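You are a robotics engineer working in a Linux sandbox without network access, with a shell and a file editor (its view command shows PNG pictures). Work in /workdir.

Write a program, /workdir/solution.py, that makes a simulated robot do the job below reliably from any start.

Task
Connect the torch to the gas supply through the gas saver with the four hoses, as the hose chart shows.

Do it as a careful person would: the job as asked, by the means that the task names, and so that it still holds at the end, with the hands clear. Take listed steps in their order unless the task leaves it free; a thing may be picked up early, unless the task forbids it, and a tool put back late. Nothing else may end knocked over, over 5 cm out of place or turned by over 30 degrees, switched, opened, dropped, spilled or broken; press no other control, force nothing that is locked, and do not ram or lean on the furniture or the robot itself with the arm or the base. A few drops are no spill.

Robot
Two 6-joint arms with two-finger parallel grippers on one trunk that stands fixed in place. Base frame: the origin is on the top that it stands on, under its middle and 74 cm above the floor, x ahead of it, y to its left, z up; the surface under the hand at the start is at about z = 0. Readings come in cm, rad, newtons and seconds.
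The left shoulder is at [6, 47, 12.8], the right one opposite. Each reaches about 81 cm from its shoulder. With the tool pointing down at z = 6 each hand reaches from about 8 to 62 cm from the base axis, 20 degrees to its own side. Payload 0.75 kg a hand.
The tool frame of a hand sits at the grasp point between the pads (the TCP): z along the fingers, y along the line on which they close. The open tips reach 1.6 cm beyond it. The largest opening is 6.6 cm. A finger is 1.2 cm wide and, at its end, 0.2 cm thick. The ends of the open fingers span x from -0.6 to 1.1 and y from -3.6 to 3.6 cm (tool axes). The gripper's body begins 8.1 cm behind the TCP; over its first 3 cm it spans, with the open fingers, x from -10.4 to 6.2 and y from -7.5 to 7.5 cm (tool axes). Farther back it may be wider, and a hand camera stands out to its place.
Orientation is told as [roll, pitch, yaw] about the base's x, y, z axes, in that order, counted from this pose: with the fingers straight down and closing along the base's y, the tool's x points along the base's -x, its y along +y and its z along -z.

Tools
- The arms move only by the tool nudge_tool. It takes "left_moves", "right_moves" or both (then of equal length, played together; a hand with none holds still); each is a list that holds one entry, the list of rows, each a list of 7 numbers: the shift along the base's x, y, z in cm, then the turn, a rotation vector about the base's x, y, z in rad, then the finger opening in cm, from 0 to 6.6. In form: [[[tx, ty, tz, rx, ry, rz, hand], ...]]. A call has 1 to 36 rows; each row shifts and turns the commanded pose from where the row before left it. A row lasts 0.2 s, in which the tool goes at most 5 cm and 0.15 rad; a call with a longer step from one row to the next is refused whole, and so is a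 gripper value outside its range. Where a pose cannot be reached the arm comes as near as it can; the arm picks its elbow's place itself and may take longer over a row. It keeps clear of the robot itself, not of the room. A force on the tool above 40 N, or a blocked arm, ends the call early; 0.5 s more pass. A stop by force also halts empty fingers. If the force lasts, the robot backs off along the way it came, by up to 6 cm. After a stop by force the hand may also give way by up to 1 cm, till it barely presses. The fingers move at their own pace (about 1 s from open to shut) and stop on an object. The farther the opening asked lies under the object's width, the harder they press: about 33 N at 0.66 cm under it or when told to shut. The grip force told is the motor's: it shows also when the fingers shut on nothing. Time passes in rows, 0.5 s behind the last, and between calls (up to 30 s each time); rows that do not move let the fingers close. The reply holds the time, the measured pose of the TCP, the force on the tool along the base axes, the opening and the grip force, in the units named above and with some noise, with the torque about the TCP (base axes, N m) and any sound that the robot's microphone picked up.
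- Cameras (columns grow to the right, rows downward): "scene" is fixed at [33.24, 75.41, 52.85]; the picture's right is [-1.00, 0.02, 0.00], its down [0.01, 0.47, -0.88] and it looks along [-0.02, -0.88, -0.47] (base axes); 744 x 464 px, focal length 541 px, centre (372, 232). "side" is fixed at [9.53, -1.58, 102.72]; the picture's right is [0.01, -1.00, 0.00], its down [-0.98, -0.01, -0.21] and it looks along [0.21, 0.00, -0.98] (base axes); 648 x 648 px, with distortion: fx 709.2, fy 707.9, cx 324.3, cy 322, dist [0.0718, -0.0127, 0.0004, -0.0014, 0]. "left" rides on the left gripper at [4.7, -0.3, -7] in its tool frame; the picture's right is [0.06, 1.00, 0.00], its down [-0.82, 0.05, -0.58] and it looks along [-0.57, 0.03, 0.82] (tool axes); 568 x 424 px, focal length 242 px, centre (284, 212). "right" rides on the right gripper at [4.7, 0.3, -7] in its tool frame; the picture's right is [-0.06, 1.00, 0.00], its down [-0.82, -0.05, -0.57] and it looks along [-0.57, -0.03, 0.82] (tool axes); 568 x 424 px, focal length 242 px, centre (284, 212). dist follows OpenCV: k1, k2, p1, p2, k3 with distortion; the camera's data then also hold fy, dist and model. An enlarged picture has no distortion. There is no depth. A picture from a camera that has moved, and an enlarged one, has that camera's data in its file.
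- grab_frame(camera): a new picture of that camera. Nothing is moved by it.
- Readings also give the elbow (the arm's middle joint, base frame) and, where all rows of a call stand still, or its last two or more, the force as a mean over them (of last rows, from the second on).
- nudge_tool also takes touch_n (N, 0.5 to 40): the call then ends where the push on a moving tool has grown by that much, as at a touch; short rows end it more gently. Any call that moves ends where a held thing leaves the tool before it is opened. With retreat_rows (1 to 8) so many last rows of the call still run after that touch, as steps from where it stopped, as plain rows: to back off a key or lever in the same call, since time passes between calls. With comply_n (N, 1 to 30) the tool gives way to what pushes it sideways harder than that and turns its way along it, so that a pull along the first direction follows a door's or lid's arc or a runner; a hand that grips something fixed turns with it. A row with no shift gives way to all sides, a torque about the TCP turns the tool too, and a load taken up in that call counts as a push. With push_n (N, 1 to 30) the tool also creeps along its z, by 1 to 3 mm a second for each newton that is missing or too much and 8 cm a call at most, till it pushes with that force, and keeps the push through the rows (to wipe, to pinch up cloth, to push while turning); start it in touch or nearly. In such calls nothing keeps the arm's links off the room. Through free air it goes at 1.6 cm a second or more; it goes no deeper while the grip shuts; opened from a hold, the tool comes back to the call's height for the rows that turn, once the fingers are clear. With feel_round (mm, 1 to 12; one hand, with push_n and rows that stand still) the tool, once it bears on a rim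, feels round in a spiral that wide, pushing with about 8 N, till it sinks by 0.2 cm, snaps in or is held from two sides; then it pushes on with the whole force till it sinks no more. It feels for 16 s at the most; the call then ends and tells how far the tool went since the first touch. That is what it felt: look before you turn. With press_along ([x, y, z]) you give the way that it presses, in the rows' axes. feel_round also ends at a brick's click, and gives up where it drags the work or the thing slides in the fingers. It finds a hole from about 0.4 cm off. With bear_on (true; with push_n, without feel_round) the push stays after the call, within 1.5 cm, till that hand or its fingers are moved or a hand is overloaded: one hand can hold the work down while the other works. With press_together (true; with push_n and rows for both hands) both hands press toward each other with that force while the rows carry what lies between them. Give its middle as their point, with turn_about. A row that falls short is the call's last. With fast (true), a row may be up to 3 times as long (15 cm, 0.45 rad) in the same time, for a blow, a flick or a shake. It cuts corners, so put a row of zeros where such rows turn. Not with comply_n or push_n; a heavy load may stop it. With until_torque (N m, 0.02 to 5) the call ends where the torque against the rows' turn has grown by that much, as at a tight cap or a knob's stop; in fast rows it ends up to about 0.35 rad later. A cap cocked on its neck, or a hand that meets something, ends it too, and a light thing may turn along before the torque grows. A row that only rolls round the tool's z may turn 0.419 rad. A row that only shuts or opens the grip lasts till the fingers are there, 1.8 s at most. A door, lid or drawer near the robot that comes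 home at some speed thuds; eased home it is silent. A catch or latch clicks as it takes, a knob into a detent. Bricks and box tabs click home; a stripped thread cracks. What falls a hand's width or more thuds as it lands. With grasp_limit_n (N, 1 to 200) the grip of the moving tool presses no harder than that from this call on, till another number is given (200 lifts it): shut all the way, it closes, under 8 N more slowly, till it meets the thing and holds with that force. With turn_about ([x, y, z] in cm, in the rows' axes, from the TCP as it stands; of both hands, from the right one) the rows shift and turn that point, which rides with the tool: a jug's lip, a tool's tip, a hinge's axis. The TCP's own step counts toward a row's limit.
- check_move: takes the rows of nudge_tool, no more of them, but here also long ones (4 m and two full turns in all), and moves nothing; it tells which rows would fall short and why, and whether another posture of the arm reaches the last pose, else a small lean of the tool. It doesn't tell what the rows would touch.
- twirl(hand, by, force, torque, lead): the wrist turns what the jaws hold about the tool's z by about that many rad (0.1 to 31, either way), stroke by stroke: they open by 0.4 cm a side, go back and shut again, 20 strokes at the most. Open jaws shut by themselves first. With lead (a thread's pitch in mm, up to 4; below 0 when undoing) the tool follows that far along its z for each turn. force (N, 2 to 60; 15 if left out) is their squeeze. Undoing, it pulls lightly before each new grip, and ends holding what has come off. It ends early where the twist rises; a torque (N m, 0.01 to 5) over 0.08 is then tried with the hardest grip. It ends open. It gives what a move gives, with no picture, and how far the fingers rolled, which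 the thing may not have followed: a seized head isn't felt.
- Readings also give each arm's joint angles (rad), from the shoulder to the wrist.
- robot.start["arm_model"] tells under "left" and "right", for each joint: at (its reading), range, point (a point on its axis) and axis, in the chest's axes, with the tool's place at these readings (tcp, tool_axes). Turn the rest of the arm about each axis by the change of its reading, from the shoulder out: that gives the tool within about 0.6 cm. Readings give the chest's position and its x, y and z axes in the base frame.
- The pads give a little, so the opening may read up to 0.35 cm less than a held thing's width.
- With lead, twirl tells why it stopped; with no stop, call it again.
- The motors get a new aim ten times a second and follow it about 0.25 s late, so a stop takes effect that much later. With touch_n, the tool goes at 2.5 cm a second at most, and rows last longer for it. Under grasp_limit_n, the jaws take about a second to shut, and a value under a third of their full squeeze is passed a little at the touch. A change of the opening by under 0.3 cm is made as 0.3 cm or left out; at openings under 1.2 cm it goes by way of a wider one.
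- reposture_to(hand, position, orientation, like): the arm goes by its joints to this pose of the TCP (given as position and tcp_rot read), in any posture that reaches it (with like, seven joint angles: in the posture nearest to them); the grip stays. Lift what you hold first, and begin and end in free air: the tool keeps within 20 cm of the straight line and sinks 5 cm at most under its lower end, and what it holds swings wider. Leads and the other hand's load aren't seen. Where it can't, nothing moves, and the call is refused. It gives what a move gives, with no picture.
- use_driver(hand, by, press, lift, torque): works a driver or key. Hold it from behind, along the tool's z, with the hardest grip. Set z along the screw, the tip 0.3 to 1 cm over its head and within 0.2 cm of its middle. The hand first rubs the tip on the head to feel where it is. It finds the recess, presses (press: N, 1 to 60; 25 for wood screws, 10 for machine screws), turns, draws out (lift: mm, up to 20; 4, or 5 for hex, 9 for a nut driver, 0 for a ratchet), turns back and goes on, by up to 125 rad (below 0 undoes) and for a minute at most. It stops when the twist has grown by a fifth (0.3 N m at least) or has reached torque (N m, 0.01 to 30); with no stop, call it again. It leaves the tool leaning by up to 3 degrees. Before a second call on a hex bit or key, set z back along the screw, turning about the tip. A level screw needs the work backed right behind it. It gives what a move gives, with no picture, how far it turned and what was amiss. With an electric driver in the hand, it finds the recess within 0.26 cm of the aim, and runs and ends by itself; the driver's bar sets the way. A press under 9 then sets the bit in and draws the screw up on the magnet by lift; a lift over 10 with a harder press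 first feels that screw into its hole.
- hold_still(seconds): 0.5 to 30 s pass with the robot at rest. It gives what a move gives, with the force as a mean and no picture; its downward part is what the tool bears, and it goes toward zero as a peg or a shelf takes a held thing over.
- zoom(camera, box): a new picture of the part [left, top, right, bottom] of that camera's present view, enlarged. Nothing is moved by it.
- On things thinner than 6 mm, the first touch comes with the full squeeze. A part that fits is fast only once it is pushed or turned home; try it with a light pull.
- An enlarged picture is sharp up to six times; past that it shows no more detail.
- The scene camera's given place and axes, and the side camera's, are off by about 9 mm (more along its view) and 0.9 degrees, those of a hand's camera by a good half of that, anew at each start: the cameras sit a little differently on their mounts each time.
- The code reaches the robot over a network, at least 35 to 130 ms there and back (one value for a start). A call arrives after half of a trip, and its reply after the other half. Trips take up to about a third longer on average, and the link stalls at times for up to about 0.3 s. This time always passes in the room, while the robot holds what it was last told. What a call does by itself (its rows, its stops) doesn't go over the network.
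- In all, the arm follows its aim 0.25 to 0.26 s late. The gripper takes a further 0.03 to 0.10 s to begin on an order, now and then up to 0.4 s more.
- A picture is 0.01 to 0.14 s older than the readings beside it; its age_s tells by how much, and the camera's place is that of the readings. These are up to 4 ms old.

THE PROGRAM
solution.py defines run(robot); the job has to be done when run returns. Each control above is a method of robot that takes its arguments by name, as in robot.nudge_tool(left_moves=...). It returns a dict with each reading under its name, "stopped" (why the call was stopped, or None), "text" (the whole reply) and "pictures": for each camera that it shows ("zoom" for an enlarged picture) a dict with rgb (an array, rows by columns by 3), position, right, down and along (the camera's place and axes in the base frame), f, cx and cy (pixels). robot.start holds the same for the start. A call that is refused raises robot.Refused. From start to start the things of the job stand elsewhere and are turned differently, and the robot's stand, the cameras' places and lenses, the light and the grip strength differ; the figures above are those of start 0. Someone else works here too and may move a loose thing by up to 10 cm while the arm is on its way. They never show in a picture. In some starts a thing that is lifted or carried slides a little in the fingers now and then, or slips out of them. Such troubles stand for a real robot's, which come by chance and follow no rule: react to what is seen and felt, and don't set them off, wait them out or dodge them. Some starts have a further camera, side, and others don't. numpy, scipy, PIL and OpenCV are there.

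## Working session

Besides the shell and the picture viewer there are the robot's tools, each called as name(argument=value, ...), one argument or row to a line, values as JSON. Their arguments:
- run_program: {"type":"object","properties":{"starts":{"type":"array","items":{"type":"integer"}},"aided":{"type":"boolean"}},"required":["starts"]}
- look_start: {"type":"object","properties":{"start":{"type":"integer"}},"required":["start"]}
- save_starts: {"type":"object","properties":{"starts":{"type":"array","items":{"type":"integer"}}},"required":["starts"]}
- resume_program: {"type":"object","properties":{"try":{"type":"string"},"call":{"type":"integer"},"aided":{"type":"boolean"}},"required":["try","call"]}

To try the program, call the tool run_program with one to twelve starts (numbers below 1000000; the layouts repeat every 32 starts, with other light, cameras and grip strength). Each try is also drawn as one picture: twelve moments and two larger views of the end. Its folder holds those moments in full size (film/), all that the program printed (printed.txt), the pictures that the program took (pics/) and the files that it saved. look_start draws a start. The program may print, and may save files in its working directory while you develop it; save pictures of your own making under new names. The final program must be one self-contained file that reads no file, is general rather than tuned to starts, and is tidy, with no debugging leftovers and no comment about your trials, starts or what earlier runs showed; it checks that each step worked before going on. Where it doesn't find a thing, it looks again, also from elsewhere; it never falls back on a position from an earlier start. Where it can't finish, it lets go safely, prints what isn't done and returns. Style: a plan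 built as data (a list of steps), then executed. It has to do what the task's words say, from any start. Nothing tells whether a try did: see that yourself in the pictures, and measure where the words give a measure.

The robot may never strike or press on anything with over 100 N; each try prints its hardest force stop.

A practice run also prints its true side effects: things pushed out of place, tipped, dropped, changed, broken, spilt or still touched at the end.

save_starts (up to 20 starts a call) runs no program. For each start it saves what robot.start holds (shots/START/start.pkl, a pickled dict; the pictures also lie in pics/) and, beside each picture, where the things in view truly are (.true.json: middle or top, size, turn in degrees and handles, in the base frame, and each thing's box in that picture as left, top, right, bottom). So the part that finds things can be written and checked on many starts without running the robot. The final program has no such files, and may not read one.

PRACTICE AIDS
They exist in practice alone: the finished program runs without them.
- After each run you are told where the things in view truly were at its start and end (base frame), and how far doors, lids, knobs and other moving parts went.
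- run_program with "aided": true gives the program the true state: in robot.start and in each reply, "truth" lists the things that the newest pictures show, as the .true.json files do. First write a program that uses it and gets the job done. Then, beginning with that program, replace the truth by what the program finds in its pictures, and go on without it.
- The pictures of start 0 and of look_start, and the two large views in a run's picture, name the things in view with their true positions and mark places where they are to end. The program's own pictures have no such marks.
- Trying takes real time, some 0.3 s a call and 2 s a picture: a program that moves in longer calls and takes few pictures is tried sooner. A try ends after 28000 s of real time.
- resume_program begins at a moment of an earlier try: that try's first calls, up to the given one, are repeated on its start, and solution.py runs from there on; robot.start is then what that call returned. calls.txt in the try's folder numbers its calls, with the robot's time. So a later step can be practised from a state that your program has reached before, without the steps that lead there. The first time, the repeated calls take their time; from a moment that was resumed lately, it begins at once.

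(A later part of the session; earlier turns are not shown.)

```bash
cd /workdir; cat prog/2_fit.py prog/3_hand.py
```

```text
# ---------------------------------------------------------------- measuring things by their edges

def edge(points, tangents, outward, feature):
    return np.stack(np.broadcast_arrays(points, tangents, outward, feature), 1).astype(float)


def line(a, b, count, outward, feature):
    return edge(a + np.linspace(0.12, 0.88, count)[:, None] * (b - a), unit(b - a), outward, feature)


def behind_rod(points, eye, start, end, radius):
    sight = points[:, None] + np.arange(0.05, 6, 0.1)[:, None] * unit(eye - points)[:, None]
    return ((sight[..., 0] > start) & (sight[..., 0] < end) & (np.hypot(sight[..., 1], sight[..., 2]) < radius)).any(1)


def plug_edges(eye, colour):
    angle = np.arange(7) * np.pi / 3
    corner = HEX_R * np.stack([0 * angle, np.cos(angle), np.sin(angle)], 1)
    normal = unit(corner[:-1] + corner[1:])
    seen = normal @ eye > HEX_R * 0.866 + 0.05
    from_behind = eye[0] < -BODY_END
    tint, rear, front, nut = TINT[colour], -BODY_END * X, BODY_END * X, NUT_END * X
    edges = []
    for k in range(6):
        a, b = corner[k], corner[k + 1]
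        if seen[k]:
            edges += [line(a + front, b + front, 8, X, tint), line(a + nut, b + nut, 6, X, BRASS),
                      line(a + rear, b + rear, 8, -X, ANY if from_behind else tint)]
        elif from_behind:
            edges.append(line(a + rear, b + rear, 8, normal[k], tint))
        if seen[k] != seen[k - 1]:
            edges += [line(a + rear, a + front, 12, a, tint), line(a + front, a + nut, 4, a, BRASS)]
        elif seen[k]:
            edges.append(line(a + rear, a + front, 6, a, ANY))
    edges = np.concatenate(edges)
    return edges[~behind_rod(edges[:, 0], eye, -9, -BODY_END, FERRULE_R + 0.1)]


def socket_edges(eye, colour):
    angle = np.arange(48) * np.pi / 24
    out = np.stack([0 * angle, np.cos(angle), np.sin(angle)], 1)
    along = np.cross(X, out)
    facing, aside, tint = out @ eye - COLLAR_R, norm(eye[1:]), TINT[colour]
    edges = [edge(out * BORE_R, along, out, -LIGHT)[::2], edge(out * RING_R, along, out, -BRASS),
             edge(out * BARREL_R + COLLAR_FRONT * X, along, out, -tint)[facing > 0.1 * aside],
             edge(out * COLLAR_R + COLLAR_BACK * X, along, out, tint)[facing > 0],
             edge(out * COLLAR_R + COLLAR_FRONT * X, along, out, tint)[(facing < 0) & (facing > -0.08 * abs(eye[0]))]]
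    if aside > 1.5 * COLLAR_R:
        for sign in (-1, 1):
            limb = turn(X * (np.arctan2(eye[2], eye[1]) + sign * np.arccos(COLLAR_R / aside))) @ Y * COLLAR_R
            edges.append(line(limb + COLLAR_FRONT * X, limb + COLLAR_BACK * X, 6, limb, tint))
    return np.concatenate(edges)


def finger_edges(opening):
    edges = []
    for side in (-1, 1):
        inner = side * opening / 2
        heel, toe = np.array([0.88, inner, 1.6]), np.array([-0.167, inner, 1.6])
        edges += [line(heel, toe, 14, -side * Y, -LIGHT),
                  line(heel, np.array([1.115, inner + side, 0.0]), 14, X, -LIGHT),
                  line(toe, np.array([-0.693, inner, -1.5]), 14, -side * Y, -LIGHT)]
    return np.concatenate(edges)


def outline(view, pose, edges):
    points, tangents, outward, _ = edges.transpose(1, 0, 2)
    uv = view.project(pose.out(points))
    along = unit(view.project(pose.out(points + 0.01 * tangents)) - uv)
    across = np.stack([-along[:, 1], along[:, 0]], 1)
    flip = ((view.project(pose.out(points + 0.01 * outward)) - uv) * across).sum(1) < 0
    return uv, along, np.where(flip[:, None], -across, across)


def slide(view, pose, model, reach, depth_reach):
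    """The shift of a model, within reach, at which its outline lies best on the picture's contrasts."""
    edges = model(pose.local(view.eye.p))
    edges = edges[edges[:, 3].any(1)]
    uv, _, across = outline(view, pose, edges)
    middle = pose.out(edges[:, 0].mean(0))
    depth, centre = view.depth(middle), view.project(middle)
    step = max(1.5, 0.06 * view.f / depth)
    image = cv2.GaussianBlur(view.rgb, (0, 0), step / 2)
    span = np.arange(-1, 1.001, step * depth / (reach * view.f)) * reach * view.f / depth
    shifts = np.stack(np.meshgrid(span, span), -1).reshape(-1, 1, 2)
    size = np.abs(uv - centre).max()
    layers = int(depth_reach / depth * size / step + 0.5)
    best = (-np.inf, pose)
    for farther in np.arange(-layers, layers + 1) * depth_reach / max(layers, 1):
        at = centre + (uv - centre) * depth / (depth + farther) + shifts
        contrast = ((view.sample(at - step * across, image) - view.sample(at + step * across, image)) * edges[:, 3]).sum(2)
        score = np.tanh(contrast / 25).mean(1)
        k = score.argmax()
        if score[k] > best[0]:
            best = (score[k], pose.shifted(view.eye.p + view.ray(centre + shifts[k, 0]) * (depth + farther) - middle))
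    return best[1]


def find_edges(view, pose, edges, reach):
    uv, along, across = outline(view, pose, edges)
    s = np.arange(-reach - 3, reach + 3.01, 0.5)
    across_edge = uv[:, None] + s[:, None] * across[:, None]
    profile = sum(view.sample(across_edge + k * along[:, None], view.rgb) for k in (-1, 0, 1)) / 3
    slope = 2 * gaussian_filter1d(profile, max(1.6, reach / 5), axis=1, order=1)
    feature = edges[:, 3]
    free = ~feature.any(1)
    strength = np.where(free[:, None], norm(slope) / 1.7, -(slope * feature[:, None]).sum(2))
    i = np.arange(len(edges))
    k = 4 + np.argmax((strength * np.exp(-0.5 * (s / reach) ** 2))[:, 4:-4], 1)
    for _ in range(2):
        k += np.where(strength[i, k + 1] > strength[i, k], 1, np.where(strength[i, k - 1] > strength[i, k], -1, 0))
    a, b, c = strength[i, k - 1], strength[i, k], strength[i, k + 1]
    offset = s[k] + 0.25 * np.clip((a - c) / np.minimum(a - 2 * b + c, -1e-6), -2, 2)
    weight = np.clip((b * max(1, reach / 8) - 1.5) / 4, 0, 1)
    weight *= view.shows(uv) & (np.abs(offset) < reach + 0.5) & (~free | (reach < 5))
    return uv + offset[:, None] * across, across, weight


def fit(view, pose, model, reaches, stiffness, prior=None):
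    """Lay a model's edges on the picture's. Gives the pose and the share of edges that were met."""
    prior, hold = prior or pose, np.square(stiffness) + 1e-3
    for reach in reaches:
        edges = model(pose.local(view.eye.p))
        if len(edges) < 12:
            return pose, 0.0
        found, across, weight = find_edges(view, pose, edges, reach)

        def miss(at):
            return ((view.project(at.out(edges[:, 0])) - found) * across).sum(1)

        for k in range(5):
            r = miss(pose)
            J = np.stack([miss(pose @ Pose(d[:3], turn(d[3:]))) - r for d in np.eye(6) * 1e-4], 1) / 1e-4
            scale = max(0.5, reach / (2 + 1.5 * k))
            w = weight / (1 + (r / scale) ** 2) ** 2 / (2 * scale) ** 2
            away = np.r_[(pose.p - prior.p) @ pose.R, turn_of(prior.R.T @ pose.R)]
            d = -np.linalg.solve(J.T @ (J * w[:, None]) + np.diag(hold), J.T @ (w * r) + hold * away)
            pose = pose @ Pose(d[:3], turn(d[3:]))
    met = (weight > 0.3) & (np.abs(miss(pose)) < 1.3)
    return pose, float(met[edges[:, 3].any(1)].mean())


def fit_plug(view, pose, colour, reach):
    """Measures a plug that lies within reach of pose, however it is rolled."""
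    model, fits = partial(plug_edges, colour=colour), []
    for roll in (0, np.pi / 6, np.pi / 12, -np.pi / 12):
        seed = slide(view, pose @ Pose(R=turn(X * roll)), model, reach, 0.6)
        fits.append(fit(view, seed, model, (12, 8, 5, 3, 3), (0, 0, 0, 3, 5, 3)))
        if fits[-1][1] > 0.8:
            break
    return max(fits, key=lambda result: result[1])


def open_to_view(edges, eye, plug, hand, opening):
    """The edges that neither a plug nor the fingers hide; all in one frame."""
    points, from_plug = plug.local(edges[:, 0]), plug.local(eye)
    hidden = behind_rod(points, from_plug, -BODY_END, NUT_END + 0.05, HEX_R + 0.05)
    hidden |= behind_rod(points, from_plug, 0, TIP_END + 0.05, BORE_R + 0.03)
    points, from_hand = hand.local(edges[:, 0]), hand.local(eye)
    finger_front = np.array([1, 0, -0.17])
    share = (-0.44 - from_hand @ finger_front) / ((points - from_hand) @ finger_front)
    passing = from_hand + share[:, None] * (points - from_hand)
    hidden |= (np.abs(passing[:, 1]) > opening / 2 - 0.03) & (passing[:, 2] < 1.7)
    return edges[~hidden]


# ---------------------------------------------------------------- a hand

class Arm:
    STIFFNESS = np.array([82.0, 220.0, 258.0, 46.0, 148.0, 11.0])

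    def __init__(self, model, chest):
        self.used = [k for k, (low, high) in enumerate(model['range']) if high > low]
        self.at = np.array(model['at'])[self.used]
        self.points = chest.out(np.array(model['point'])[self.used])
        self.axes = unit(np.array(model['axis'])[self.used] @ chest.R.T)
        self.shoulder = self.points[1]

    def elbow(self, wrist):
        half = (wrist - self.shoulder) / 2
        upward = unit(np.cross(half, np.cross(Z, half)))
        return self.shoulder + half + np.sqrt(max(ARM_LINK ** 2 - half @ half, 0)) * upward

    def jacobian(self, joints, point):
        """How each joint shifts and turns a point of the hand."""
        moved, columns = Pose(), []
        for on_axis, axis, angle in zip(self.points, self.axes, np.array(joints)[self.used] - self.at):
            columns.append(np.r_[np.cross(moved.R @ axis, point - moved.out(on_axis)), moved.R @ axis])
            moved = moved @ Pose().turned(turn(axis * angle), on_axis)
        return np.transpose(columns)


class Hand:
    OPEN = 6.6

    def __init__(self, robot, name):
        start = robot.start
        self.robot, self.name, self.side = robot, name, {'left': 1, 'right': -1}[name]
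        self.arm = Arm(start['arm_model'][name], Pose(start['chest position'], np.transpose(start['chest axes'])))
        self.read(start)
        self.aim, self.origin, self.grip = self.reading, self.reading, self.OPEN
        self.wall = self.side * self.arm.shoulder[1] + 3
        self.mount = self.reading.inverse() @ eye_of(start['pictures'][name])
        self.askew, self.lens, self.balance, self.calibrated = Pose(), self.mount, np.ones(3), False

    def read(self, reply):
        own = {key.split('_', 1)[1]: value for key, value in reply.items() if key.startswith(self.name + '_')}
        self.reading = Pose(own['position'], Rotation.from_euler('xyz', own['tcp_rot']).as_matrix() @ TOOL_DOWN)
        self.stopped = bool(reply.get('stopped'))
        self.force = np.array(own['contact_force'] if self.stopped else own.get('mean force', own['contact_force']))
        self.opening, self.joints = own['opening'], own['joint angles']
        self.clicked = any(sound in line for line in reply['text'].split('\n') if line.startswith('heard')
                           for sound in ('snap', 'click'))

    @property
    def pose(self):
        return self.reading @ self.askew

    @property
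    def aimed(self):
        return self.aim @ self.askew

    def room(self, pose):
        """How far the wrist stays from the end of its reach and from the trunk, and the elbow from the wall."""
        wrist = (pose @ self.askew.inverse()).drawn_back(WRIST_BACK).p
        elbow = self.arm.elbow(wrist + max(0, TRAVEL_HEIGHT - pose.p[2]) * Z)
        return min(ARM_REACH - norm(wrist - self.arm.shoulder), norm(wrist[:2]) - TRUNK_ROOM,
                   3 * (self.wall - self.side * elbow[1]))

    def look(self, point=None, width=None):
        """The whole picture, or an enlarged part of that width round a point."""
        if point is None:
            picture = self.robot.grab_frame(camera=self.name)['pictures'][self.name]
        else:
            whole = self.robot.start['pictures'][self.name]
            size, q = np.array(whole['rgb'].shape[1::-1]), (self.pose @ self.lens).local(point)
            box = size * np.clip(width * whole['f'] / max(q[2], 1) / size[0], 1 / 6, 1)
            corner = np.clip([whole['cx'], whole['cy']] + whole['f'] * q[:2] / max(q[2], 1) - box / 2, 0, size - box)
            picture = self.robot.zoom(camera=self.name, box=[*map(float, corner), *map(float, corner + box)])['pictures']['zoom']
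        self.reading = eye_of(picture) @ self.mount.inverse()
        return View(picture, self.pose @ self.lens, self.balance)

    def play(self, rows, **options):
        """Runs rows. Tells whether they all ran as given; where not, the aim is taken from the reading."""
        for first in range(0, len(rows), 36):
            part = [[*map(float, row), self.grip] for row in rows[first:first + 36]]
            reply = self.robot.nudge_tool(**{self.name + '_moves': [part]}, **options)
            self.read(reply)
            trace_call(self, part, options, reply)  #dbg
            if reply['stopped'] or 'out of reach' in reply['text'] or 'push_n' in options:
                self.aim = self.reading
                return False
        return True

    def move(self, *goals, grip=None, pace=3.0, rest=1, **options):
        self.grip, rows = self.grip if grip is None else grip, []
        for goal in goals:
            goal = goal @ self.askew.inverse()
            step = np.r_[goal.p - self.aim.p, turn_of(goal.R @ self.aim.R.T)]
            count = int(max(norm(step[:3]) / pace, norm(step[3:]) / 0.12)) + 1
            rows += [step / count] * count
            self.aim = goal
        return self.play(rows + [np.zeros(6)] * rest, **options)

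    def go(self, *goals, **how):
        """Moves through free air and checks that the hand got there."""
        if self.move(*goals, **how) or not self.stopped and self.move(goals[-1], **how):
            return
        if self.stopped or norm(self.pose.p - goals[-1].p) > 2.5:
            raise Setback(f'the {self.name} hand did not get to its place')

    def travel(self, goal, grip, pace=3.0):
        """Goes over everything on the table to a goal, and straight down to it."""
        up, over = (pose.shifted(max(0, TRAVEL_HEIGHT - pose.p[2]) * Z) for pose in (self.aimed, goal))
        if up.p[2] > self.aimed.p[2] + 0.5:
            self.move(up, pace=pace, rest=0)
        self.go(over, goal, grip=grip, pace=pace)

    def set_grip(self, grip):
        self.move(grip=grip, rest=6)

    def with_lag(self, goal):
        """The aim that brings the hand to a goal if it trails its aim as it does now."""
        return Pose(goal.p + self.aim.p - self.reading.p, self.aim.R @ self.reading.R.T @ goal.R)

    def run_up(self, aim, way):
        """Comes to an aim along a way, each joint turning as it will further on, so that friction acts alike each time."""
        J = self.arm.jacobian(self.joints, self.reading.p)
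        rates = np.linalg.lstsq(J, np.r_[way, 0, 0, 0], rcond=None)[0]
        slack = -J @ (np.sign(rates) * np.maximum(0.025 - 1.5 * np.abs(rates), 0))
        far = Pose(aim.p + slack[:3] - (1.5 + max(0, slack[:3] @ way)) * way, turn(slack[3:]) @ aim.R)
        self.go(far, far, aim.shifted(-0.8 * way), aim.shifted(-0.4 * way), aim, pace=1.5)

    def adding(self, force, point, aim):
        """The aim that adds a force at a point of the hand and leaves the hand where it is."""
        torques = self.arm.jacobian(self.joints, point)[:3].T @ force / 100
        step = self.arm.jacobian(self.joints, self.reading.p) @ (torques / self.arm.STIFFNESS)
        aim, pivot = Pose(aim.p + step[:3], turn(step[3:]) @ aim.R), self.arm.points[0]
        ahead, now = (unit((pose.p - pivot) * [1, 1, 0]) for pose in (aim, self.reading))
        give = np.cross(now, ahead)[2]
        return aim.turned(turn(Z * (np.clip(give, -SHOULDER_GIVE, SHOULDER_GIVE) - give)), pivot)

    def lookout(self, tilt, out=14.0, height=52.0, ahead=17.0):
        R = tool(0, tilt)
        return Pose(np.array([ahead, out * self.side, height]) + WRIST_BACK * R[:, 2], R)

    def park(self):
        rest = self.lookout(0.1, out=30.0, height=50.0, ahead=27.0)
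        if norm(self.pose.p - rest.p) > 3 or self.grip < self.OPEN:
            self.travel(rest, self.OPEN)

    def let_go(self):
        """Puts what the hand still holds back where it was taken, and takes the hand out of the way."""
        if self.grip == 0 and self.opening > 0.3 and self.pose.p[2] > 3.5:
            back = self.pose.shifted(-4 * X)
            over = [pose.shifted((TRAVEL_HEIGHT - pose.p[2]) * Z) for pose in (back, self.origin)]
            self.move(back, *over, self.origin.shifted(4 * Z), pace=1.5)
            self.move(self.origin.shifted(0.2 * Z), pace=0.5, touch_n=8)
        if self.grip == 0:
            self.set_grip(3.2)
        self.park()

    def learn_camera(self):
        """Takes the camera's white from the grey table, and its place on the hand from the fingertips."""
        best = (self.pose, 0.0)
        for tilt in (0.0, 0.22, 0.44):
            self.travel(self.lookout(tilt), self.OPEN)
            view = self.look()
            if tilt == 0:
                self.balance = self.balance * 130 / np.median(view.rgb[:140].reshape(-1, 3), 0)

            def model(_):
                return finger_edges(self.opening)

            fingers, met = fit(view, slide(view, self.pose, model, 1.5, 1.5), model, (5, 3, 3), (1, 1, 1, 150, 150, 100))
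            best = max(best, (self.pose.inverse() @ fingers, met), key=lambda result: result[1])
        self.park()
        if best[1] < 0.65:
            raise Setback(f'the {self.name} camera does not show the fingertips')
        self.lens, self.calibrated = self.lens.shifted(-best[0].p), True
        note(self.name, 'fingers', best[0].p, best[1])
```

```bash
cd /workdir; cat prog/4_bench.py
```

```text
# ---------------------------------------------------------------- what is on the bench

@dataclass(eq=False)
class Socket:
    port: str
    colour: str
    poses: dict = field(default_factory=dict)
    state: str = 'empty'
    attempts: int = 0

    def __str__(self):
        return f'the {self.colour} socket of the {self.port}'

    def pose(self, hand=None):
        """Its pose as that hand measured it, else as the other did."""
        return self.poses.get(hand, next(iter(self.poses.values())))

    def plug_at(self, depth, hand=None):
        return self.pose(hand) @ Pose((depth - TIP_END) * X)

    def roll_for(self, hand):
        """The least roll about the socket's axis that leaves a hand room to push; past 0.5 it has none."""
        pushing = self.plug_at(HOME_DEPTH + 1.5, hand)
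        rolls = -hand.side * np.arange(7) / 10
        return next((roll for roll in rolls if hand.room(pinching(pushing, TILT, roll)) > 3.3), rolls[-1])

    def hands(self):
        """The hands that can work here with ease, the better one first."""
        ranked = sorted(self.poses, key=lambda hand: abs(self.roll_for(hand)))
        return ranked[:1] + [hand for hand in ranked[1:] if abs(self.roll_for(hand)) < 0.35]


@dataclass(eq=False)
class End:
    """One end of a hose: its plug, the socket that holds it, if any, and the hose's path from there."""
    colour: str
    pose: Pose
    socket: Socket = None
    path: np.ndarray = None
    other: 'End' = None
    hidden: bool = False

    def outline(self):
        """Points along the plug and the hose, each with its radius."""
        plug = self.pose.out(grid([-2, -1, 0, 1, 2, 3], 0, 0))
        return np.r_[np.c_[plug, [FERRULE_R, HEX_R, HEX_R, HEX_R, HEX_R, HOSE_R]], np.c_[self.path, 0 * self.path[:, 0] + HOSE_R]]


def pinching(thing, tilt, roll=0.0):
    """The hand's pose when it holds a thing between its pads."""
    R = tool(thing.heading, tilt, roll)
    return Pose(thing.p - R @ PINCH, R)


def heading_along(point, way):
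    return Pose(point, turn(Z * np.arctan2(way[1], way[0])))


def side_gap(spot, outline):
    """How far to either side of a spot the table is free for the fingers."""
    x, y, _ = spot.local(outline[:, :3]).T
    return np.min(np.hypot(1.5 * np.maximum(np.abs(x + 0.2) - 0.9, 0), y) - outline[:, 3], initial=9.0)


class Bench:
    def __init__(self, hands):
        self.hands, self.ends, self.checked = hands, [], set()
        self.sockets = {(port, colour): Socket(port, colour) for port in PORTS for colour in COLOURS}

    def partner(self, socket):
        link = next(link for link in CHART if socket.port in link)
        return self.sockets[link[1 - link.index(socket.port)], socket.colour]

    def face_line(self, points):
        """How far ahead the row of sockets stands at the points' y."""
        row = np.array(sorted((socket.pose().p for socket in self.sockets.values() if socket.poses), key=lambda p: p[1]))
        return np.interp(points[..., 1], row[:, 1], row[:, 0])

    def in_the_way(self, pose):
        """Whether the fingers would meet the row of sockets, or the front of the hand the supply."""
        tips, front = pose.out(grid(-0.4, [-2, 2], 1.0)), pose.out(grid(-10.8, [-3, 0, 3], -9.8))
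        supply = np.mean([self.sockets['supply', colour].pose().p for colour in COLOURS], 0)
        at_supply = (np.abs(front[:, 1] - supply[1]) < 8.5) & (front[:, 0] > supply[0] + 1.0) & (front[:, 2] < SUPPLY_HEIGHT + 0.5)
        return (tips[:, 0] > self.face_line(tips) - 0.6).any() or at_supply.any()

    def find_sockets(self, hand):
        """Picks out the row from afar, measures each socket from close by, and learns from both how askew the hand is."""
        row, far_view, far_reading = self.row_from_afar(hand)
        seen = []
        for socket, pose in row:
            near = self.measure_socket(hand, socket.colour, pose) if hand.side * pose.p[1] > -10 else None
            if near:
                seen.append((socket, pose, hand.reading, hand.pose.inverse() @ near))
            elif hand.side * pose.p[1] > -4:
                raise Setback(f'{socket} could not be measured')

        def misses(askew):
            eye = far_reading @ Pose(R=turn(askew)) @ hand.lens
            return np.ravel([unit(eye.local(reading.out(turn(askew) @ near.p))) - unit(far_view.eye.local(far.p))
                             for _, far, reading, near in seen] + [0.1 * askew])

        hand.askew = Pose(R=turn(least_squares(misses, np.zeros(3)).x))
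        for socket, _, reading, near in seen:
            pose = reading @ hand.askew @ near
            socket.poses[hand] = Pose(pose.p, swing(X, pose.axis))
            note(hand.name, socket, show(socket.poses[hand]))
        note('askew', np.degrees(turn_of(hand.askew.R)))
        hand.wall = max(hand.wall, hand.side * row[0][0].pose(hand).p[1] + WALL_BEYOND_ROW)
        hand.park()

    def row_from_afar(self, hand):
        """The sockets that a hand sees, named by counting pairs from its own end of the row."""
        for tilt, out, height in ((0.46, 14, 52), (0.62, 14, 46), (0.7, 20, 38)):
            hand.travel(hand.lookout(tilt, out, height), hand.OPEN)
            view = hand.look()
            pairs = sorted(search_pairs(view), key=lambda pair: -hand.side * pair['red'].p[1])[:3]
            middles = np.array([(pair['red'].p + pair['blue'].p) / 2 for pair in pairs])
            if len(pairs) == 3 and np.ptp(middles[:, 0]) < 7 and norm(middles[0] - middles[1]) > norm(middles[1] - middles[2]):
                row = [(self.sockets[port, colour], pair[colour]) for port, pair in zip(PORTS[::hand.side], pairs) for colour in COLOURS]
                return sorted(row, key=lambda item: -hand.side * item[1].p[1]), view, hand.reading
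        raise Setback(f'the {hand.name} camera does not show the row of sockets')

    @staticmethod
    def measure_socket(hand, colour, pose):
        """Comes nearer to a socket in two steps and gives its pose, or None."""
        model = partial(socket_edges, colour=colour)
        for back, up, reach in ((12, 8, 5.0), (6.5, 2.5, 2.5)):
            places = [pinching(pose.shifted([-back * share, 0, up]), tilt, -roll * hand.side)
                      for share in (1, 0.8) for tilt in (0.4, 0.3, 0.2) for roll in np.arange(6) / 10]
            place = max(places, key=lambda goal: min(hand.room(goal), 2))
            if hand.room(place) < 0:
                return None
            hand.go(place)
            view = hand.look(pose.p, 2 * reach + 5)
            fits = [fit(view, slide(view, hit, model, 0.5, 1.2), model, (8, 5, 3, 3), (1, 1, 1, 100, 20, 20))
                    for _, hit in search_sockets(view, colour, pose.p, (reach + 1, reach), 0.12)[:4]]
            pose, met = max(fits, key=lambda result: result[1], default=(pose, 0))
            note('   socket hits', [round(f[1], 2) for f in fits], show(pose))
            if met < 0.4:
                return None
            pose = Pose(view.at_height(pose.p, SOCKET_HEIGHT) if reach > 3 else pose.p)
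        view = hand.look(pose.p, 5)
        pose, met = fit(view, slide(view, pose, model, 0.4, 1.2), model, (10, 8, 5, 3, 3), (0, 0, 0, 100, 5, 5))
        note('   socket fit', met)
        return pose if met > 0.55 else None

    def survey(self):
        """Finds the plugs and the hoses; looks again from elsewhere while one is missing."""
        def in_sight(ends):
            return sum(1 - end.hidden / 2 for end in ends)

        self.ends = []
        for lean, out, height in ((0.0, 14, 52), (0.05, 22, 50), (0.1, 14, 44)):
            ends = []
            for cost, a, b, path in sorted((way for hand in self.hands for way in self.trace(hand, lean, out, height)),
                                           key=lambda way: way[0]):
                alike = [end for end in ends if end.colour == a.colour]
                taken = any(norm(end.pose.p - new.pose.p) < 2.5 for end in alike for new in (a, b))
                shared = max(((norm(path[:, None] - end.path).min(1) < 1.5).mean() for end in alike), default=0)
                if len(alike) < 4 and not taken and shared < (0.45 if b.hidden else 0.8):
                    a.path, a.other, b.path, b.other = path, b, path[::-1], a
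                    ends += [a, b]
                    note('   hose', a.colour, round(cost, 1), *[e.socket.port if e.socket else np.r_[e.pose.p[:2], np.degrees(e.pose.heading)].round() for e in (a, b)], 'hidden' * b.hidden)
            self.ends = max(ends, self.ends, key=in_sight)
            if in_sight(ends) == len(self.sockets):
                return
        if not self.ends:
            raise Setback('no hose is seen')

    def trace(self, hand, lean, out, height):
        """The ways from plug to plug along the hoses that a hand's camera shows, as (cost, end, end, path)."""
        views = []
        for tilt in (0.0, 0.22, 0.44):
            hand.travel(hand.lookout(tilt + lean, out, height), hand.OPEN)
            views.append(hand.look())
        hand.park()
        for colour in COLOURS:
            ends = self.plugs_in(views, hand, colour)
            targets = [Pose(views[1].at_height(end.pose.out(FERRULE_END * X), PLUG_HEIGHT), end.pose.R) @ Pose(-FERRULE_END * X)
                       for end in ends]
            for end, target in zip(ends, targets):
                for cost, path, j in follow_hose(views, colour, target, targets):
                    if j is None:
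                        ferrule = heading_along(path[-1] * [1, 1, 0] + PLUG_HEIGHT * Z, path[-1] - path[-4])
                        yield cost, end, End(colour, ferrule @ Pose(-FERRULE_END * X), hidden=True), path
                    elif ends[j] is not end and (ends[j].socket or not end.socket):
                        yield cost - 0.05 * hand.side * path[:, 1].mean(), end, ends[j], path

    def plugs_in(self, views, hand, colour):
        ends = [End(colour, socket.plug_at(HOME_DEPTH, hand), socket) for socket in self.sockets.values()
                if socket.colour == colour and socket.state != 'empty']
        hits = [(score, pose, view) for view in views for score, pose in search(
            view, plug_likeness, colour, np.array([36, 0, PLUG_HEIGHT]), (28, 58), np.arange(24) * np.pi / 12, 0.33, 0.5 * Z)]
        for _, pose, view in sorted(hits, key=lambda hit: -hit[0]):
            if pose.p[0] < self.face_line(pose.p) + 8 and all(norm(pose.p - view.at_height(end.pose.p, PLUG_HEIGHT)) > 2.2 for end in ends):
                ends.append(End(colour, pose))
        return ends

    def end_for(self, socket):
        """The loose end that belongs in a socket, or None."""
        partner = self.partner(socket)
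        loose = [end for end in self.ends if end.colour == socket.colour and not end.socket]
        if partner.state != 'empty':
            return next((end for end in loose if end.other.socket is partner), None)
        free = [end for end in loose if not end.other.socket and end.pose.p[1] > end.other.pose.p[1]]
        links = [link for link in CHART if all(self.sockets[port, socket.colour].state == 'empty' for port in link)]
        if len(free) != len(links):
            return None
        free.sort(key=lambda end: -end.pose.p[1] - end.other.pose.p[1])
        end = free[next(k for k, link in enumerate(links) if socket.port in link)]
        return end if socket.pose().p[1] > partner.pose().p[1] else end.other

    def joined(self, socket):
        return any(end.socket is socket and end.other.socket is self.partner(socket) for end in self.ends)

    def crowding(self, end, spot, needed):
        """By how much other hoses, lying or standing out of their sockets, are too near to a spot on this one."""
        others = [other for other in self.ends if other not in (end, end.other)]
        lying = np.concatenate([np.zeros((0, 4))] + [other.outline() for other in others if not other.socket or other.other.socket])
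        raised = np.concatenate([np.zeros((0, 4))] + [np.c_[socket.pose().out(grid(-np.arange(10), 0, 0)), np.linspace(1.4, 0, 10)]
                                                     for socket in self.sockets.values() if socket.state != 'empty'])
        return max(0, needed - side_gap(spot, lying), needed + 1.3 - side_gap(spot, raised))

    def hold_for(self, plug, socket):
        """The hand and the tilt that serve to take a plug and to put it into a socket, or None."""
        choices = [(min(hand.room(pinching(plug, tilt)), 2.5) - 9 * abs(tilt - TILT) - 4 * abs(socket.roll_for(hand)), hand, tilt)
                   for hand in socket.hands() for tilt in TILT + np.array([0, -0.06, 0.06, -0.12, 0.12])
                   if abs(plug.heading) < 1.4 and hand.room(pinching(plug, tilt)) > 0 and not self.in_the_way(pinching(plug, tilt))]
        return max(choices, key=lambda choice: choice[0])[1:] if choices else None

    def course(self, socket):
        """About where the hose will run from a socket to its partner."""
        a, b = (end.plug_at(HOME_DEPTH).out(FERRULE_END * X) for end in (socket, self.partner(socket)))
        depth, angle = HOSE_LENGTH[socket.colour] / 2 - 0.28 * norm(a - b), np.linspace(0, np.pi, 30)[:, None]
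        loop = (a + b) / 2 + np.cos(angle) * (a - b) / 2 - depth * np.abs(np.sin(angle)) ** 0.8 * X
        return np.r_[[a + 2.5 * X], loop]

    def burden(self, socket):
        """How ill it suits to serve this socket next: its plug is hemmed in, or its hose would come to lie over other plugs."""
        if socket.state != 'empty':
            return socket.attempts - 5
        end = self.end_for(socket)
        if end is None:
            return socket.attempts + 20

        def under(plug, course):
            return np.clip((5 - norm((course[:, None] - plug.pose.out(grid([0, 2.5], 0, 0)))[..., :2]).min()) / 2.5, 0, 1)

        course = self.course(socket)[:None if end.other.socket else 11]
        covers = sum(under(plug, course) for plug in self.ends if not plug.socket and plug not in (end, end.other))
        uncovers = sum(under(end, self.course(other)[:17]) for other in self.sockets.values()
                       if other.state == 'empty' and other not in (socket, self.partner(socket)))
        hemmed = min(self.crowding(end, end.pose, 1.9), 1)
        return socket.attempts + 3 * covers - uncovers + 2 * hemmed + end.hidden + (self.hold_for(end.pose, socket) is None) / 2
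```

```bash
cd /workdir; cat prog/5_work.py prog/6_plan.py prog/9_debug.py; cat build.sh
```

```text
# ---------------------------------------------------------------- handling the hoses

def crowded(view, plug):
    """Whether the close picture shows something where a finger has to go down, or a hose that lies over the plug."""
    beside = [plug.level().out(grid(np.linspace(-0.8, 0.6, 8), side * np.array([1.3, 1.45, 1.6]), -0.3)) for side in (-1, 1)]
    upon = [plug.level().out(points) for points in (grid([1.35, 1.55, 1.75], [-0.4, 0, 0.4], 0.87), grid([2.5, 2.8, 3.1], 0, 0.3))]
    return (max(sum(view.paint(name, zone) for name in (*COLOURS, 'brass')).mean() for zone in beside) > 0.3
            or max(sum(view.paint(name, zone) for name in COLOURS).mean() for zone in upon) > 0.3)


def take_plug(bench, hand, end, tilt, anyhow):
    """Takes a plug by its hexagon and lifts it clear. Gives its pose in the hand, or None where it is hemmed in."""
    plug, colour = end.pose, end.colour
    hand.travel(pinching(plug, tilt).shifted(10 * Z), 4.5)
    view = hand.look(plug.p, 14)
    plug, met = fit_plug(view, search_near(view, plug_likeness, colour, plug, 2.6, 0.25), colour, 0.5)
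    note('   hover', show(plug), met, 'moved', plug.p - end.pose.p)
    shift = (plug.p - end.pose.p) * [1, 1, 0]
    end.pose, end.path = plug.level(), end.path + shift
    if met < 0.4 or (met < 0.8 or crowded(view, plug)) and not anyhow:
        return None
    for height, grip in ((3.0, 3.6), (1.3, 2.9)):
        hand.go(hand.with_lag(pinching(plug, tilt).shifted(height * Z)), grip=grip, pace=1.5)
        plug, met = fit_plug(hand.look(plug.p, 8), plug, colour, 0.8)
        note('   down', show(plug), met, hand.pose.local(plug.p))
        if met < 0.4:
            raise Setback(f'the {colour} plug is no longer where it lay')
    hand.go(hand.with_lag(pinching(plug, tilt)), pace=0.7)
    for _ in range(2):
        if norm(hand.pose.local(plug.p) - PINCH) > 0.15:
            hand.go(hand.with_lag(pinching(plug, tilt)))
    note('   at', hand.pose.local(plug.p), hand.force)
    hand.origin = hand.aimed
    hand.set_grip(0)
    if not 1.35 < hand.opening < 2.15:
        raise Setback(f'the fingers did not close on the {colour} plug alone')
    held, tip = hand.pose.inverse() @ plug, plug.out(TIP_END * X)
    overhung = min(bench.crowding(end, plug.level().shifted(3 * plug.axis), 2.5), 2.5, hand.room(hand.pose))
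    clear = hand.aimed.shifted(1.2 * Z - max(0, overhung, tip[0] + 2.5 - bench.face_line(tip)) * X)
    hand.origin = clear.shifted(-1.2 * Z)
    hand.go(hand.aimed.shifted(1.2 * Z), clear, clear.shifted(5.5 * Z), pace=1.5)
    return Pose(held.p * [1, 0, 1], held.R)


def pull_clear(bench, end, socket):
    """Takes a hose behind its plug and draws the plug to where a hand can get at it."""
    spots = []
    for k in range(2, min(24, len(end.path) - 2)):
        spot = heading_along(end.path[k] * [1, 1, 0] + 0.75 * Z, end.path[k - 2] - end.path[k + 2])
        for hand, tilt in itertools.product(bench.hands, (0.3, 0.45, 0.15, 0.0, -0.2, -0.35)):
            grasp = pinching(spot, tilt)
            if abs(spot.heading) < 1.6 and hand.room(grasp) > 0.5 and not bench.in_the_way(grasp):
                cost = 3 * bench.crowding(end, spot, 1.8) + 0.1 * abs(k - 2 - 3 * (socket.attempts % 3)) + abs(tilt - TILT)
                spots.append((cost - 0.1 * min(hand.room(grasp), 5), k, spot, hand, tilt))
    if not spots:
        raise Setback(f'no hand gets at the {end.colour} hose')
    _, k, spot, hand, tilt = min(spots, key=lambda choice: choice[0])
    R = turn(-Z * np.clip(end.pose.heading, -1, 1) * (k < 7))

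    def drawback(shift):
        plug, grasp = (pose.turned(R, spot.p).shifted(shift) for pose in (end.pose, pinching(spot, tilt)))
        taut = norm(spot.p + shift - end.path[-1]) > 0.55 * (len(end.path) - k)
        backward = -unit(shift) @ spot.axis > 0.7
        barred = hand.room(grasp) < 0.5 or bench.in_the_way(grasp.shifted(2 * X)) or not backward and (k >= 7 or bench.in_the_way(pinching(end.pose.shifted(3 * X), TILT)))
        unserved = bench.hold_for(plug.shifted(1.5 * X), socket) is None or bench.hold_for(plug.shifted(-X), socket) is None
        return 20 * barred + 10 * taut + 4 * unserved + bench.crowding(end, plug, 3.5) + 0.08 * norm(shift)

    shift = min((length * turn(Z * angle) @ X for length in (4.5, 7, 10) for angle in np.arange(12) * np.pi / 6), key=drawback)
    note('   tug', hand.name, k, show(spot), tilt, shift, drawback(shift))
    for height, reach in ((10, 2.0), (3, 0.8)):
        hand.travel(pinching(spot, tilt).shifted(height * Z), 4.5) if height > 5 else hand.go(hand.with_lag(pinching(spot, tilt).shifted(height * Z)), grip=2.6)
        found = search_near(hand.look(spot.p, 10), hose_likeness, end.colour, spot.shifted(-0.3 * Z), reach, 0.4)
        spot = found.shifted(0.3 * Z + (spot.p - found.p) @ found.axis * found.axis)
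    hand.move(hand.with_lag(pinching(spot, tilt).shifted(-0.5 * Z)), pace=0.5, touch_n=6)
    hand.origin = hand.aimed
    hand.set_grip(0)
    note('   hose grip', hand.opening, hand.pose.p)
    if not 0.3 < hand.opening < 0.95:
        raise Setback(f'the fingers did not close on the {end.colour} hose alone')
    start = hand.pose
    goal = start.turned(R, spot.p).shifted(shift)
    hand.move(start.shifted(1.6 * Z), pace=1.0)
    hand.move(goal.shifted(1.6 * Z), pace=0.5, touch_n=15)
    note('   tugged', hand.pose.p - start.p, hand.force)
    hand.move(hand.aimed.shifted(-1.3 * Z), pace=1.0)
    hand.set_grip(2.6)


def fit_socket(view, hand, socket, plug, colour, reach, firm=2000):
    """Measures a socket that a plug and the fingers partly hide. Gives its pose, or None."""
    def model(pose, eye):
        frame = pose.inverse()
        return open_to_view(socket_edges(eye, colour), eye, frame @ plug, frame @ hand.pose, hand.opening)

    seed = slide(view, socket, partial(model, socket), reach, reach / 2) if reach else socket
    socket, met = fit(view, seed, partial(model, seed), (8, 5, 3, 3), (3, 3, 3, 2000, firm, firm))
    note('      socket', show(socket), met)
    return socket if met > 0.5 else None


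class Insertion:
    """A plug in a hand on its way into a socket."""

    def __init__(self, hand, held, socket):
        self.hand, self.held, self.width, self.target = hand, held, hand.opening, socket
        self.colour, self.socket = socket.colour, socket.pose(hand)
        self.baseline, self.clicked = hand.force, False

    @property
    def plug(self):
        return self.hand.pose @ self.held

    @property
    def tip(self):
        """The plug's tip in the socket's frame: depth, then the two ways across."""
        return self.socket.local(self.plug.out(TIP_END * X))

    @property
    def slant(self):
        return norm(np.cross(self.plug.axis, self.socket.axis))

    def lined_up(self, depth, R):
        """The hand's pose nearest to the axes R in which the plug is in line with the socket."""
        R = swing(R @ self.held.axis, self.socket.axis) @ R
        if not 0.08 < R[:, 2] @ self.socket.axis < 0.62:
            raise Setback(f'the {self.colour} plug has swung round in the fingers')
        return Pose(self.socket.out(depth * X) - R @ self.held.out(TIP_END * X), R)

    def see_plug(self, view):
        if self.hand.opening < self.width - 0.55:
            raise Setback(f'the {self.colour} plug slipped out of the fingers')
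        plug, met = fit(view, self.plug, partial(plug_edges, colour=self.colour), (6, 4, 3), (1, 1, 1, 10, 10, 10))
        if met < 0.7:
            plug, met = max((plug, met), fit_plug(view, self.plug, self.colour, 1.0), key=lambda result: result[1])
        self.met = met  #dbg
        if met < 0.4:
            raise Setback(f'the {self.colour} plug does not sit in the fingers as it should')
        self.held = self.hand.pose.inverse() @ plug

    def see(self, reach=0.0, firm=2000):
        """Measures the plug in the fingers and the socket in one picture. Tells whether the socket showed."""
        view = self.hand.look((self.plug.p + self.socket.p) / 2, 5 + 0.6 * norm(self.plug.p - self.socket.p))
        self.see_plug(view)
        socket = fit_socket(view, self.hand, self.socket, self.plug, self.colour, reach, firm)
        self.socket = socket or self.socket
        note('   see', 'tip', self.tip, 'ang', np.degrees(self.socket.R.T @ self.plug.axis)[1:].round(1), 'met', round(self.met, 2), 'held', self.held.p, 'tilt', self.hand.pose.R[0, 2], 'o', self.hand.opening, 'F', self.hand.force)
        return socket is not None

    def bring(self):
        """Carries the plug to a short way before the socket and measures the socket's axis from there."""
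        hand = self.hand
        self.see_plug(hand.look(self.plug.p, 6))
        stance = tool(self.socket.heading, TILT, self.target.roll_for(hand))
        hand.travel(self.lined_up(-3.0, stance), grip=0, pace=2.0)
        for reach, firm in ((1.2, 2000), (0.4, 20)):
            seen = self.see(reach, firm)
            hand.run_up(hand.with_lag(self.lined_up(-2.2, stance)), self.socket.axis)
        if not self.see(0.3, 20) and not seen:
            raise Setback(f'{self.target} is hidden')
        self.target.poses[hand] = self.socket

    def line_up(self):
        hand = self.hand
        for _ in range(4):
            for _ in range(4):
                hand.run_up(hand.with_lag(self.lined_up(-0.35, hand.pose.R)), self.socket.axis)
                note('      up', self.tip)
                if norm(self.tip[1:]) < 0.05:
                    break
            if norm(self.tip[1:]) > 0.35:
                raise Setback(f'something holds the {self.colour} plug off its way')
            if self.see() and norm(self.tip[1:]) < 0.08 and self.slant < 0.015 and self.tip[0] > -0.6:
                break
        self.baseline = hand.force

    def enter(self):
        """Sets the tip before the bore and feels it in."""
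        for width in (1.5, 2.0, 2.5, 2.5):
            self.bring()
            self.line_up()
            self.hand.play([np.zeros(6)] * 3, push_n=5, feel_round=width, press_along=self.socket.axis.tolist())
            self.clicked = self.hand.clicked
            self.see()
            if self.tip[0] > 0.4 and norm(self.tip[1:]) < 0.3:
                return
            self.hand.go(self.hand.pose.shifted(-3 * self.socket.axis), pace=0.7)
        raise Setback(f'the {self.colour} plug did not find the bore')

    def press(self, push):
        """Sets the push along the socket's axis, with no force across it, and keeps the plug straight."""
        hand, tip = self.hand, self.plug.out(TIP_END * X)
        wanted = self.baseline * (push > 0) - push * self.socket.axis
        straight = hand.aimed.turned(swing(self.plug.axis, self.socket.axis), tip)
        hand.move(hand.adding(hand.force - wanted, tip, straight), pace=0.3, rest=3)
        self.clicked |= hand.clicked
        note('      press', push, 'tip', self.tip, 'ang', np.degrees(self.socket.R.T @ self.plug.axis)[1:].round(1), 'F', hand.force, 'o', hand.opening, self.clicked)

    def push_home(self):
        """Pushes harder by steps till the plug clicks or the hand has gone all the way; then eases off and lets go."""
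        self.target.state = 'entered'
        try:
            for push in (2, 6, 10, 14, 18, 21, 24, 27, 30, 34, 38):
                pushing = (self.baseline - self.hand.force) @ self.socket.axis
                if self.clicked or self.tip[0] > HOME_DEPTH + 0.3 or pushing > 28 or norm(self.hand.force) > 33:
                    break
                self.press(push)
                if push in (2, 10, 18, 24) and not self.clicked:
                    self.see()
        finally:
            self.press(0)
            note('RESULT', self.target, self.clicked, self.tip)
            self.hand.set_grip(3.6)


def inspect(hand, socket):
    """Looks from close by whether a socket's plug is home, only entered or missing. Gives the plug's pose."""
    for back in (3.5, 5.5, 8.0):
        expected = socket.plug_at(HOME_DEPTH - 0.2, hand)
        hand.travel(pinching(expected, TILT, socket.roll_for(hand)).drawn_back(back), 4.5)
        view = hand.look(expected.out(1.3 * X), 8)
        plug, met = fit_plug(view, expected, socket.colour, 1.2)
        note('   inspect', socket, met, expected.local(plug.p))
        if met < 0.45 or norm(expected.local(plug.out(TIP_END * X))[1:]) > 1.3:
            continue
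        mouth = fit_socket(view, hand, socket.pose(hand), plug, socket.colour, 1.0)
        if mouth is None:
            continue
        eye, nut = mouth.local(view.eye.p), mouth.local(plug.out(NUT_END * X))
        on_axis = eye + (nut - eye) * (eye[1:] @ (eye - nut)[1:]) / norm((eye - nut)[1:]) ** 2
        depth = on_axis[0] + TIP_END - NUT_END
        note('   DEPTH', depth, on_axis, nut)
        if depth > 0.2 and norm(on_axis[1:]) < 0.4:
            socket.state, socket.poses[hand] = 'home' if depth > LATCHED_DEPTH else 'entered', mouth
            return plug
    socket.state = 'empty'
    raise Setback(f'{socket} holds no plug')


def push_again(hand, socket, plug):
    """Takes a plug that sticks in the bore just behind its hexagon, where the fingers cannot slide, and pushes on."""
    for back in (1.8, 0.0, 0.0):
        grasp = pinching(plug @ Pose(-1.9 * X), TILT, socket.roll_for(hand))
        hand.go(hand.with_lag(grasp.drawn_back(back)), grip=3.0, pace=1.0)
        plug, met = fit_plug(hand.look(plug.p, 8), plug, socket.colour, 0.6)
        note('   again', met, hand.pose.local(plug.p))
        if met < 0.4:
            raise Setback(f'the plug in {socket} is no longer seen')
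    unloaded = hand.force
    hand.set_grip(0)
    work = Insertion(hand, hand.pose.inverse() @ plug, socket)
    work.baseline = unloaded
    work.push_home()


# ---------------------------------------------------------------- the plan

@dataclass
class Step:
    """Steps of one stage may come in any order, the least burden first. A step is due whenever it is not done."""
    stage: int
    aim: str
    action: Callable
    done: Callable
    burden: Callable = lambda: 0
    tries: int = 3
    vital: bool = False


def fetch_and_insert(bench, socket):
    """Gives the hand that has pushed the plug in."""
    end, partner = bench.end_for(socket), bench.partner(socket)
    if end is None:
        if partner.state != 'empty':
            inspect(partner.hands()[0], partner)
        raise Setback(f'the {socket.colour} hose is not seen')
    hand, tilt = not end.hidden and bench.hold_for(end.pose, socket) or (None, None)
    note('>>>', socket, hand and hand.name, tilt, hand and socket.roll_for(hand))
    held = hand and take_plug(bench, hand, end, tilt, anyhow=socket.attempts % 3 == 2)
    if held is None:
        if hand:
            hand.park()
        pull_clear(bench, end, socket)
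        raise Setback('its plug had to be drawn clear first')
    work = Insertion(hand, held, socket)
    work.enter()
    work.push_home()
    return hand


def plug_in(bench, socket):
    try:
        hand = fetch_and_insert(bench, socket) if socket.state == 'empty' else socket.hands()[0]
        plug = inspect(hand, socket)
        if socket.state != 'home':
            push_again(hand, socket, plug)
            inspect(hand, socket)
        if socket.state != 'home':
            raise Setback('the plug has not latched')
        hand.park()
    finally:
        socket.attempts += 1
        bench.ends, bench.checked = [], set()


def check(bench, socket):
    hand = socket.hands()[0]
    for other in bench.hands:
        if other is not hand:
            other.park()
    inspect(hand, socket)
    if socket.state != 'home':
        raise Setback('the plug has come loose')
    bench.checked.add(socket)


def make_plan(bench):
    plan = [Step(0, f'calibrate the {hand.name} camera', hand.learn_camera, lambda hand=hand: hand.calibrated, vital=True)
            for hand in bench.hands]
    plan += [Step(1, f'find the sockets before the {hand.name} hand', partial(bench.find_sockets, hand),
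                  lambda hand=hand: any(hand in socket.poses for socket in bench.sockets.values()), vital=True)
             for hand in bench.hands]
    plan += [Step(2, 'find the hoses', bench.survey, lambda: bool(bench.ends), vital=True)]
    plan += [Step(3, f'plug a hose into {socket}', partial(plug_in, bench, socket),
                  lambda socket=socket: socket.state == 'home', partial(bench.burden, socket), tries=9)
             for socket in bench.sockets.values()]
    plan += [Step(4, f'check the plug in {socket}', partial(check, bench, socket),
                  lambda socket=socket: socket in bench.checked or socket.state != 'home')
             for socket in bench.sockets.values()]
    return plan


def clear_hands(robot, hands):
    for hand in hands:
        try:
            hand.let_go()
        except (Setback, robot.Refused) as why:
            print(f'The {hand.name} hand is not at its rest: {why}.')


def run(robot):
    bench = Bench([Hand(robot, name) for name in ('left', 'right')])
    plan = make_plan(bench)
    while not any(step.vital and not step.tries for step in plan):
        due = [step for step in plan if step.tries and not step.done()]
        if not due:
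            break
        step = min((step for step in due if step.stage == due[0].stage), key=lambda step: step.burden())
        try:
            step.action()
        except (Setback, robot.Refused) as why:
            print(f'Could not yet {step.aim}: {why}.')
            note('SETBACK', step.aim, why)
            step.tries -= 1
            clear_hands(robot, bench.hands)
    clear_hands(robot, bench.hands)
    left = [step.aim for step in plan if not step.done()]
    left += [f'see a hose run from {socket} to {bench.partner(socket)}' for socket in bench.sockets.values()
             if socket.port in (link[0] for link in CHART) and not bench.joined(socket)]
    print('Not done: ' + '; '.join(left) + '.' if left else 'The four hoses are connected and all plugs are latched.')


import pickle, time
LOG = []
np.set_printoptions(precision=2, suppress=True, linewidth=250)


def show(P):
    return f"{np.round(P.p, 2)} {np.round(np.degrees(turn_of(P.R)), 1)}"


NOTES = open('notes.txt', 'w', buffering=1)
CALLS = [0]


def note(*a):
    print(f'[{CALLS[0]}]', *[round(float(x), 2) if isinstance(x, (float, np.floating)) else x for x in a], file=NOTES)


def trace_call(hand, rows, options, reply):
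    extra = [l[:170] for l in reply['text'].split('\n') if 'out of reach' in l or not l.startswith(('left', 'right', 'chest', 'time', 'stops so'))]
    if extra:
        note('      *', reply['time_s'], extra)
    LOG.append((CALLS[0], hand.name, hand.aim.p, hand.aim.R, {k: v for k, v in reply.items() if k not in ('pictures', 'truth', 'text')}))


class Counting:
    def __init__(self, robot):
        self.robot, self.start, self.Refused = robot, robot.start, robot.Refused

    def __getattr__(self, name):
        def call(**kw):
            CALLS[0] += 1
            return getattr(self.robot, name)(**kw)
        return call


real_run = run


def run(robot):
    t = time.time()
    try:
        real_run(Counting(robot))
    finally:
        note('real time', time.time() - t, 'cpu', time.process_time())
        pickle.dump(LOG, open('log.pkl', 'wb'))
#!/bin/bash
cd /workdir
if [ "$1" = final ]; then cat prog/[0-8]*.py | grep -v '#dbg$' | grep -v '^ *note(' > solution.py; else cat prog/[0-9]*.py > solution.py; fi
python -m py_compile solution.py && wc -l solution.py; date
```

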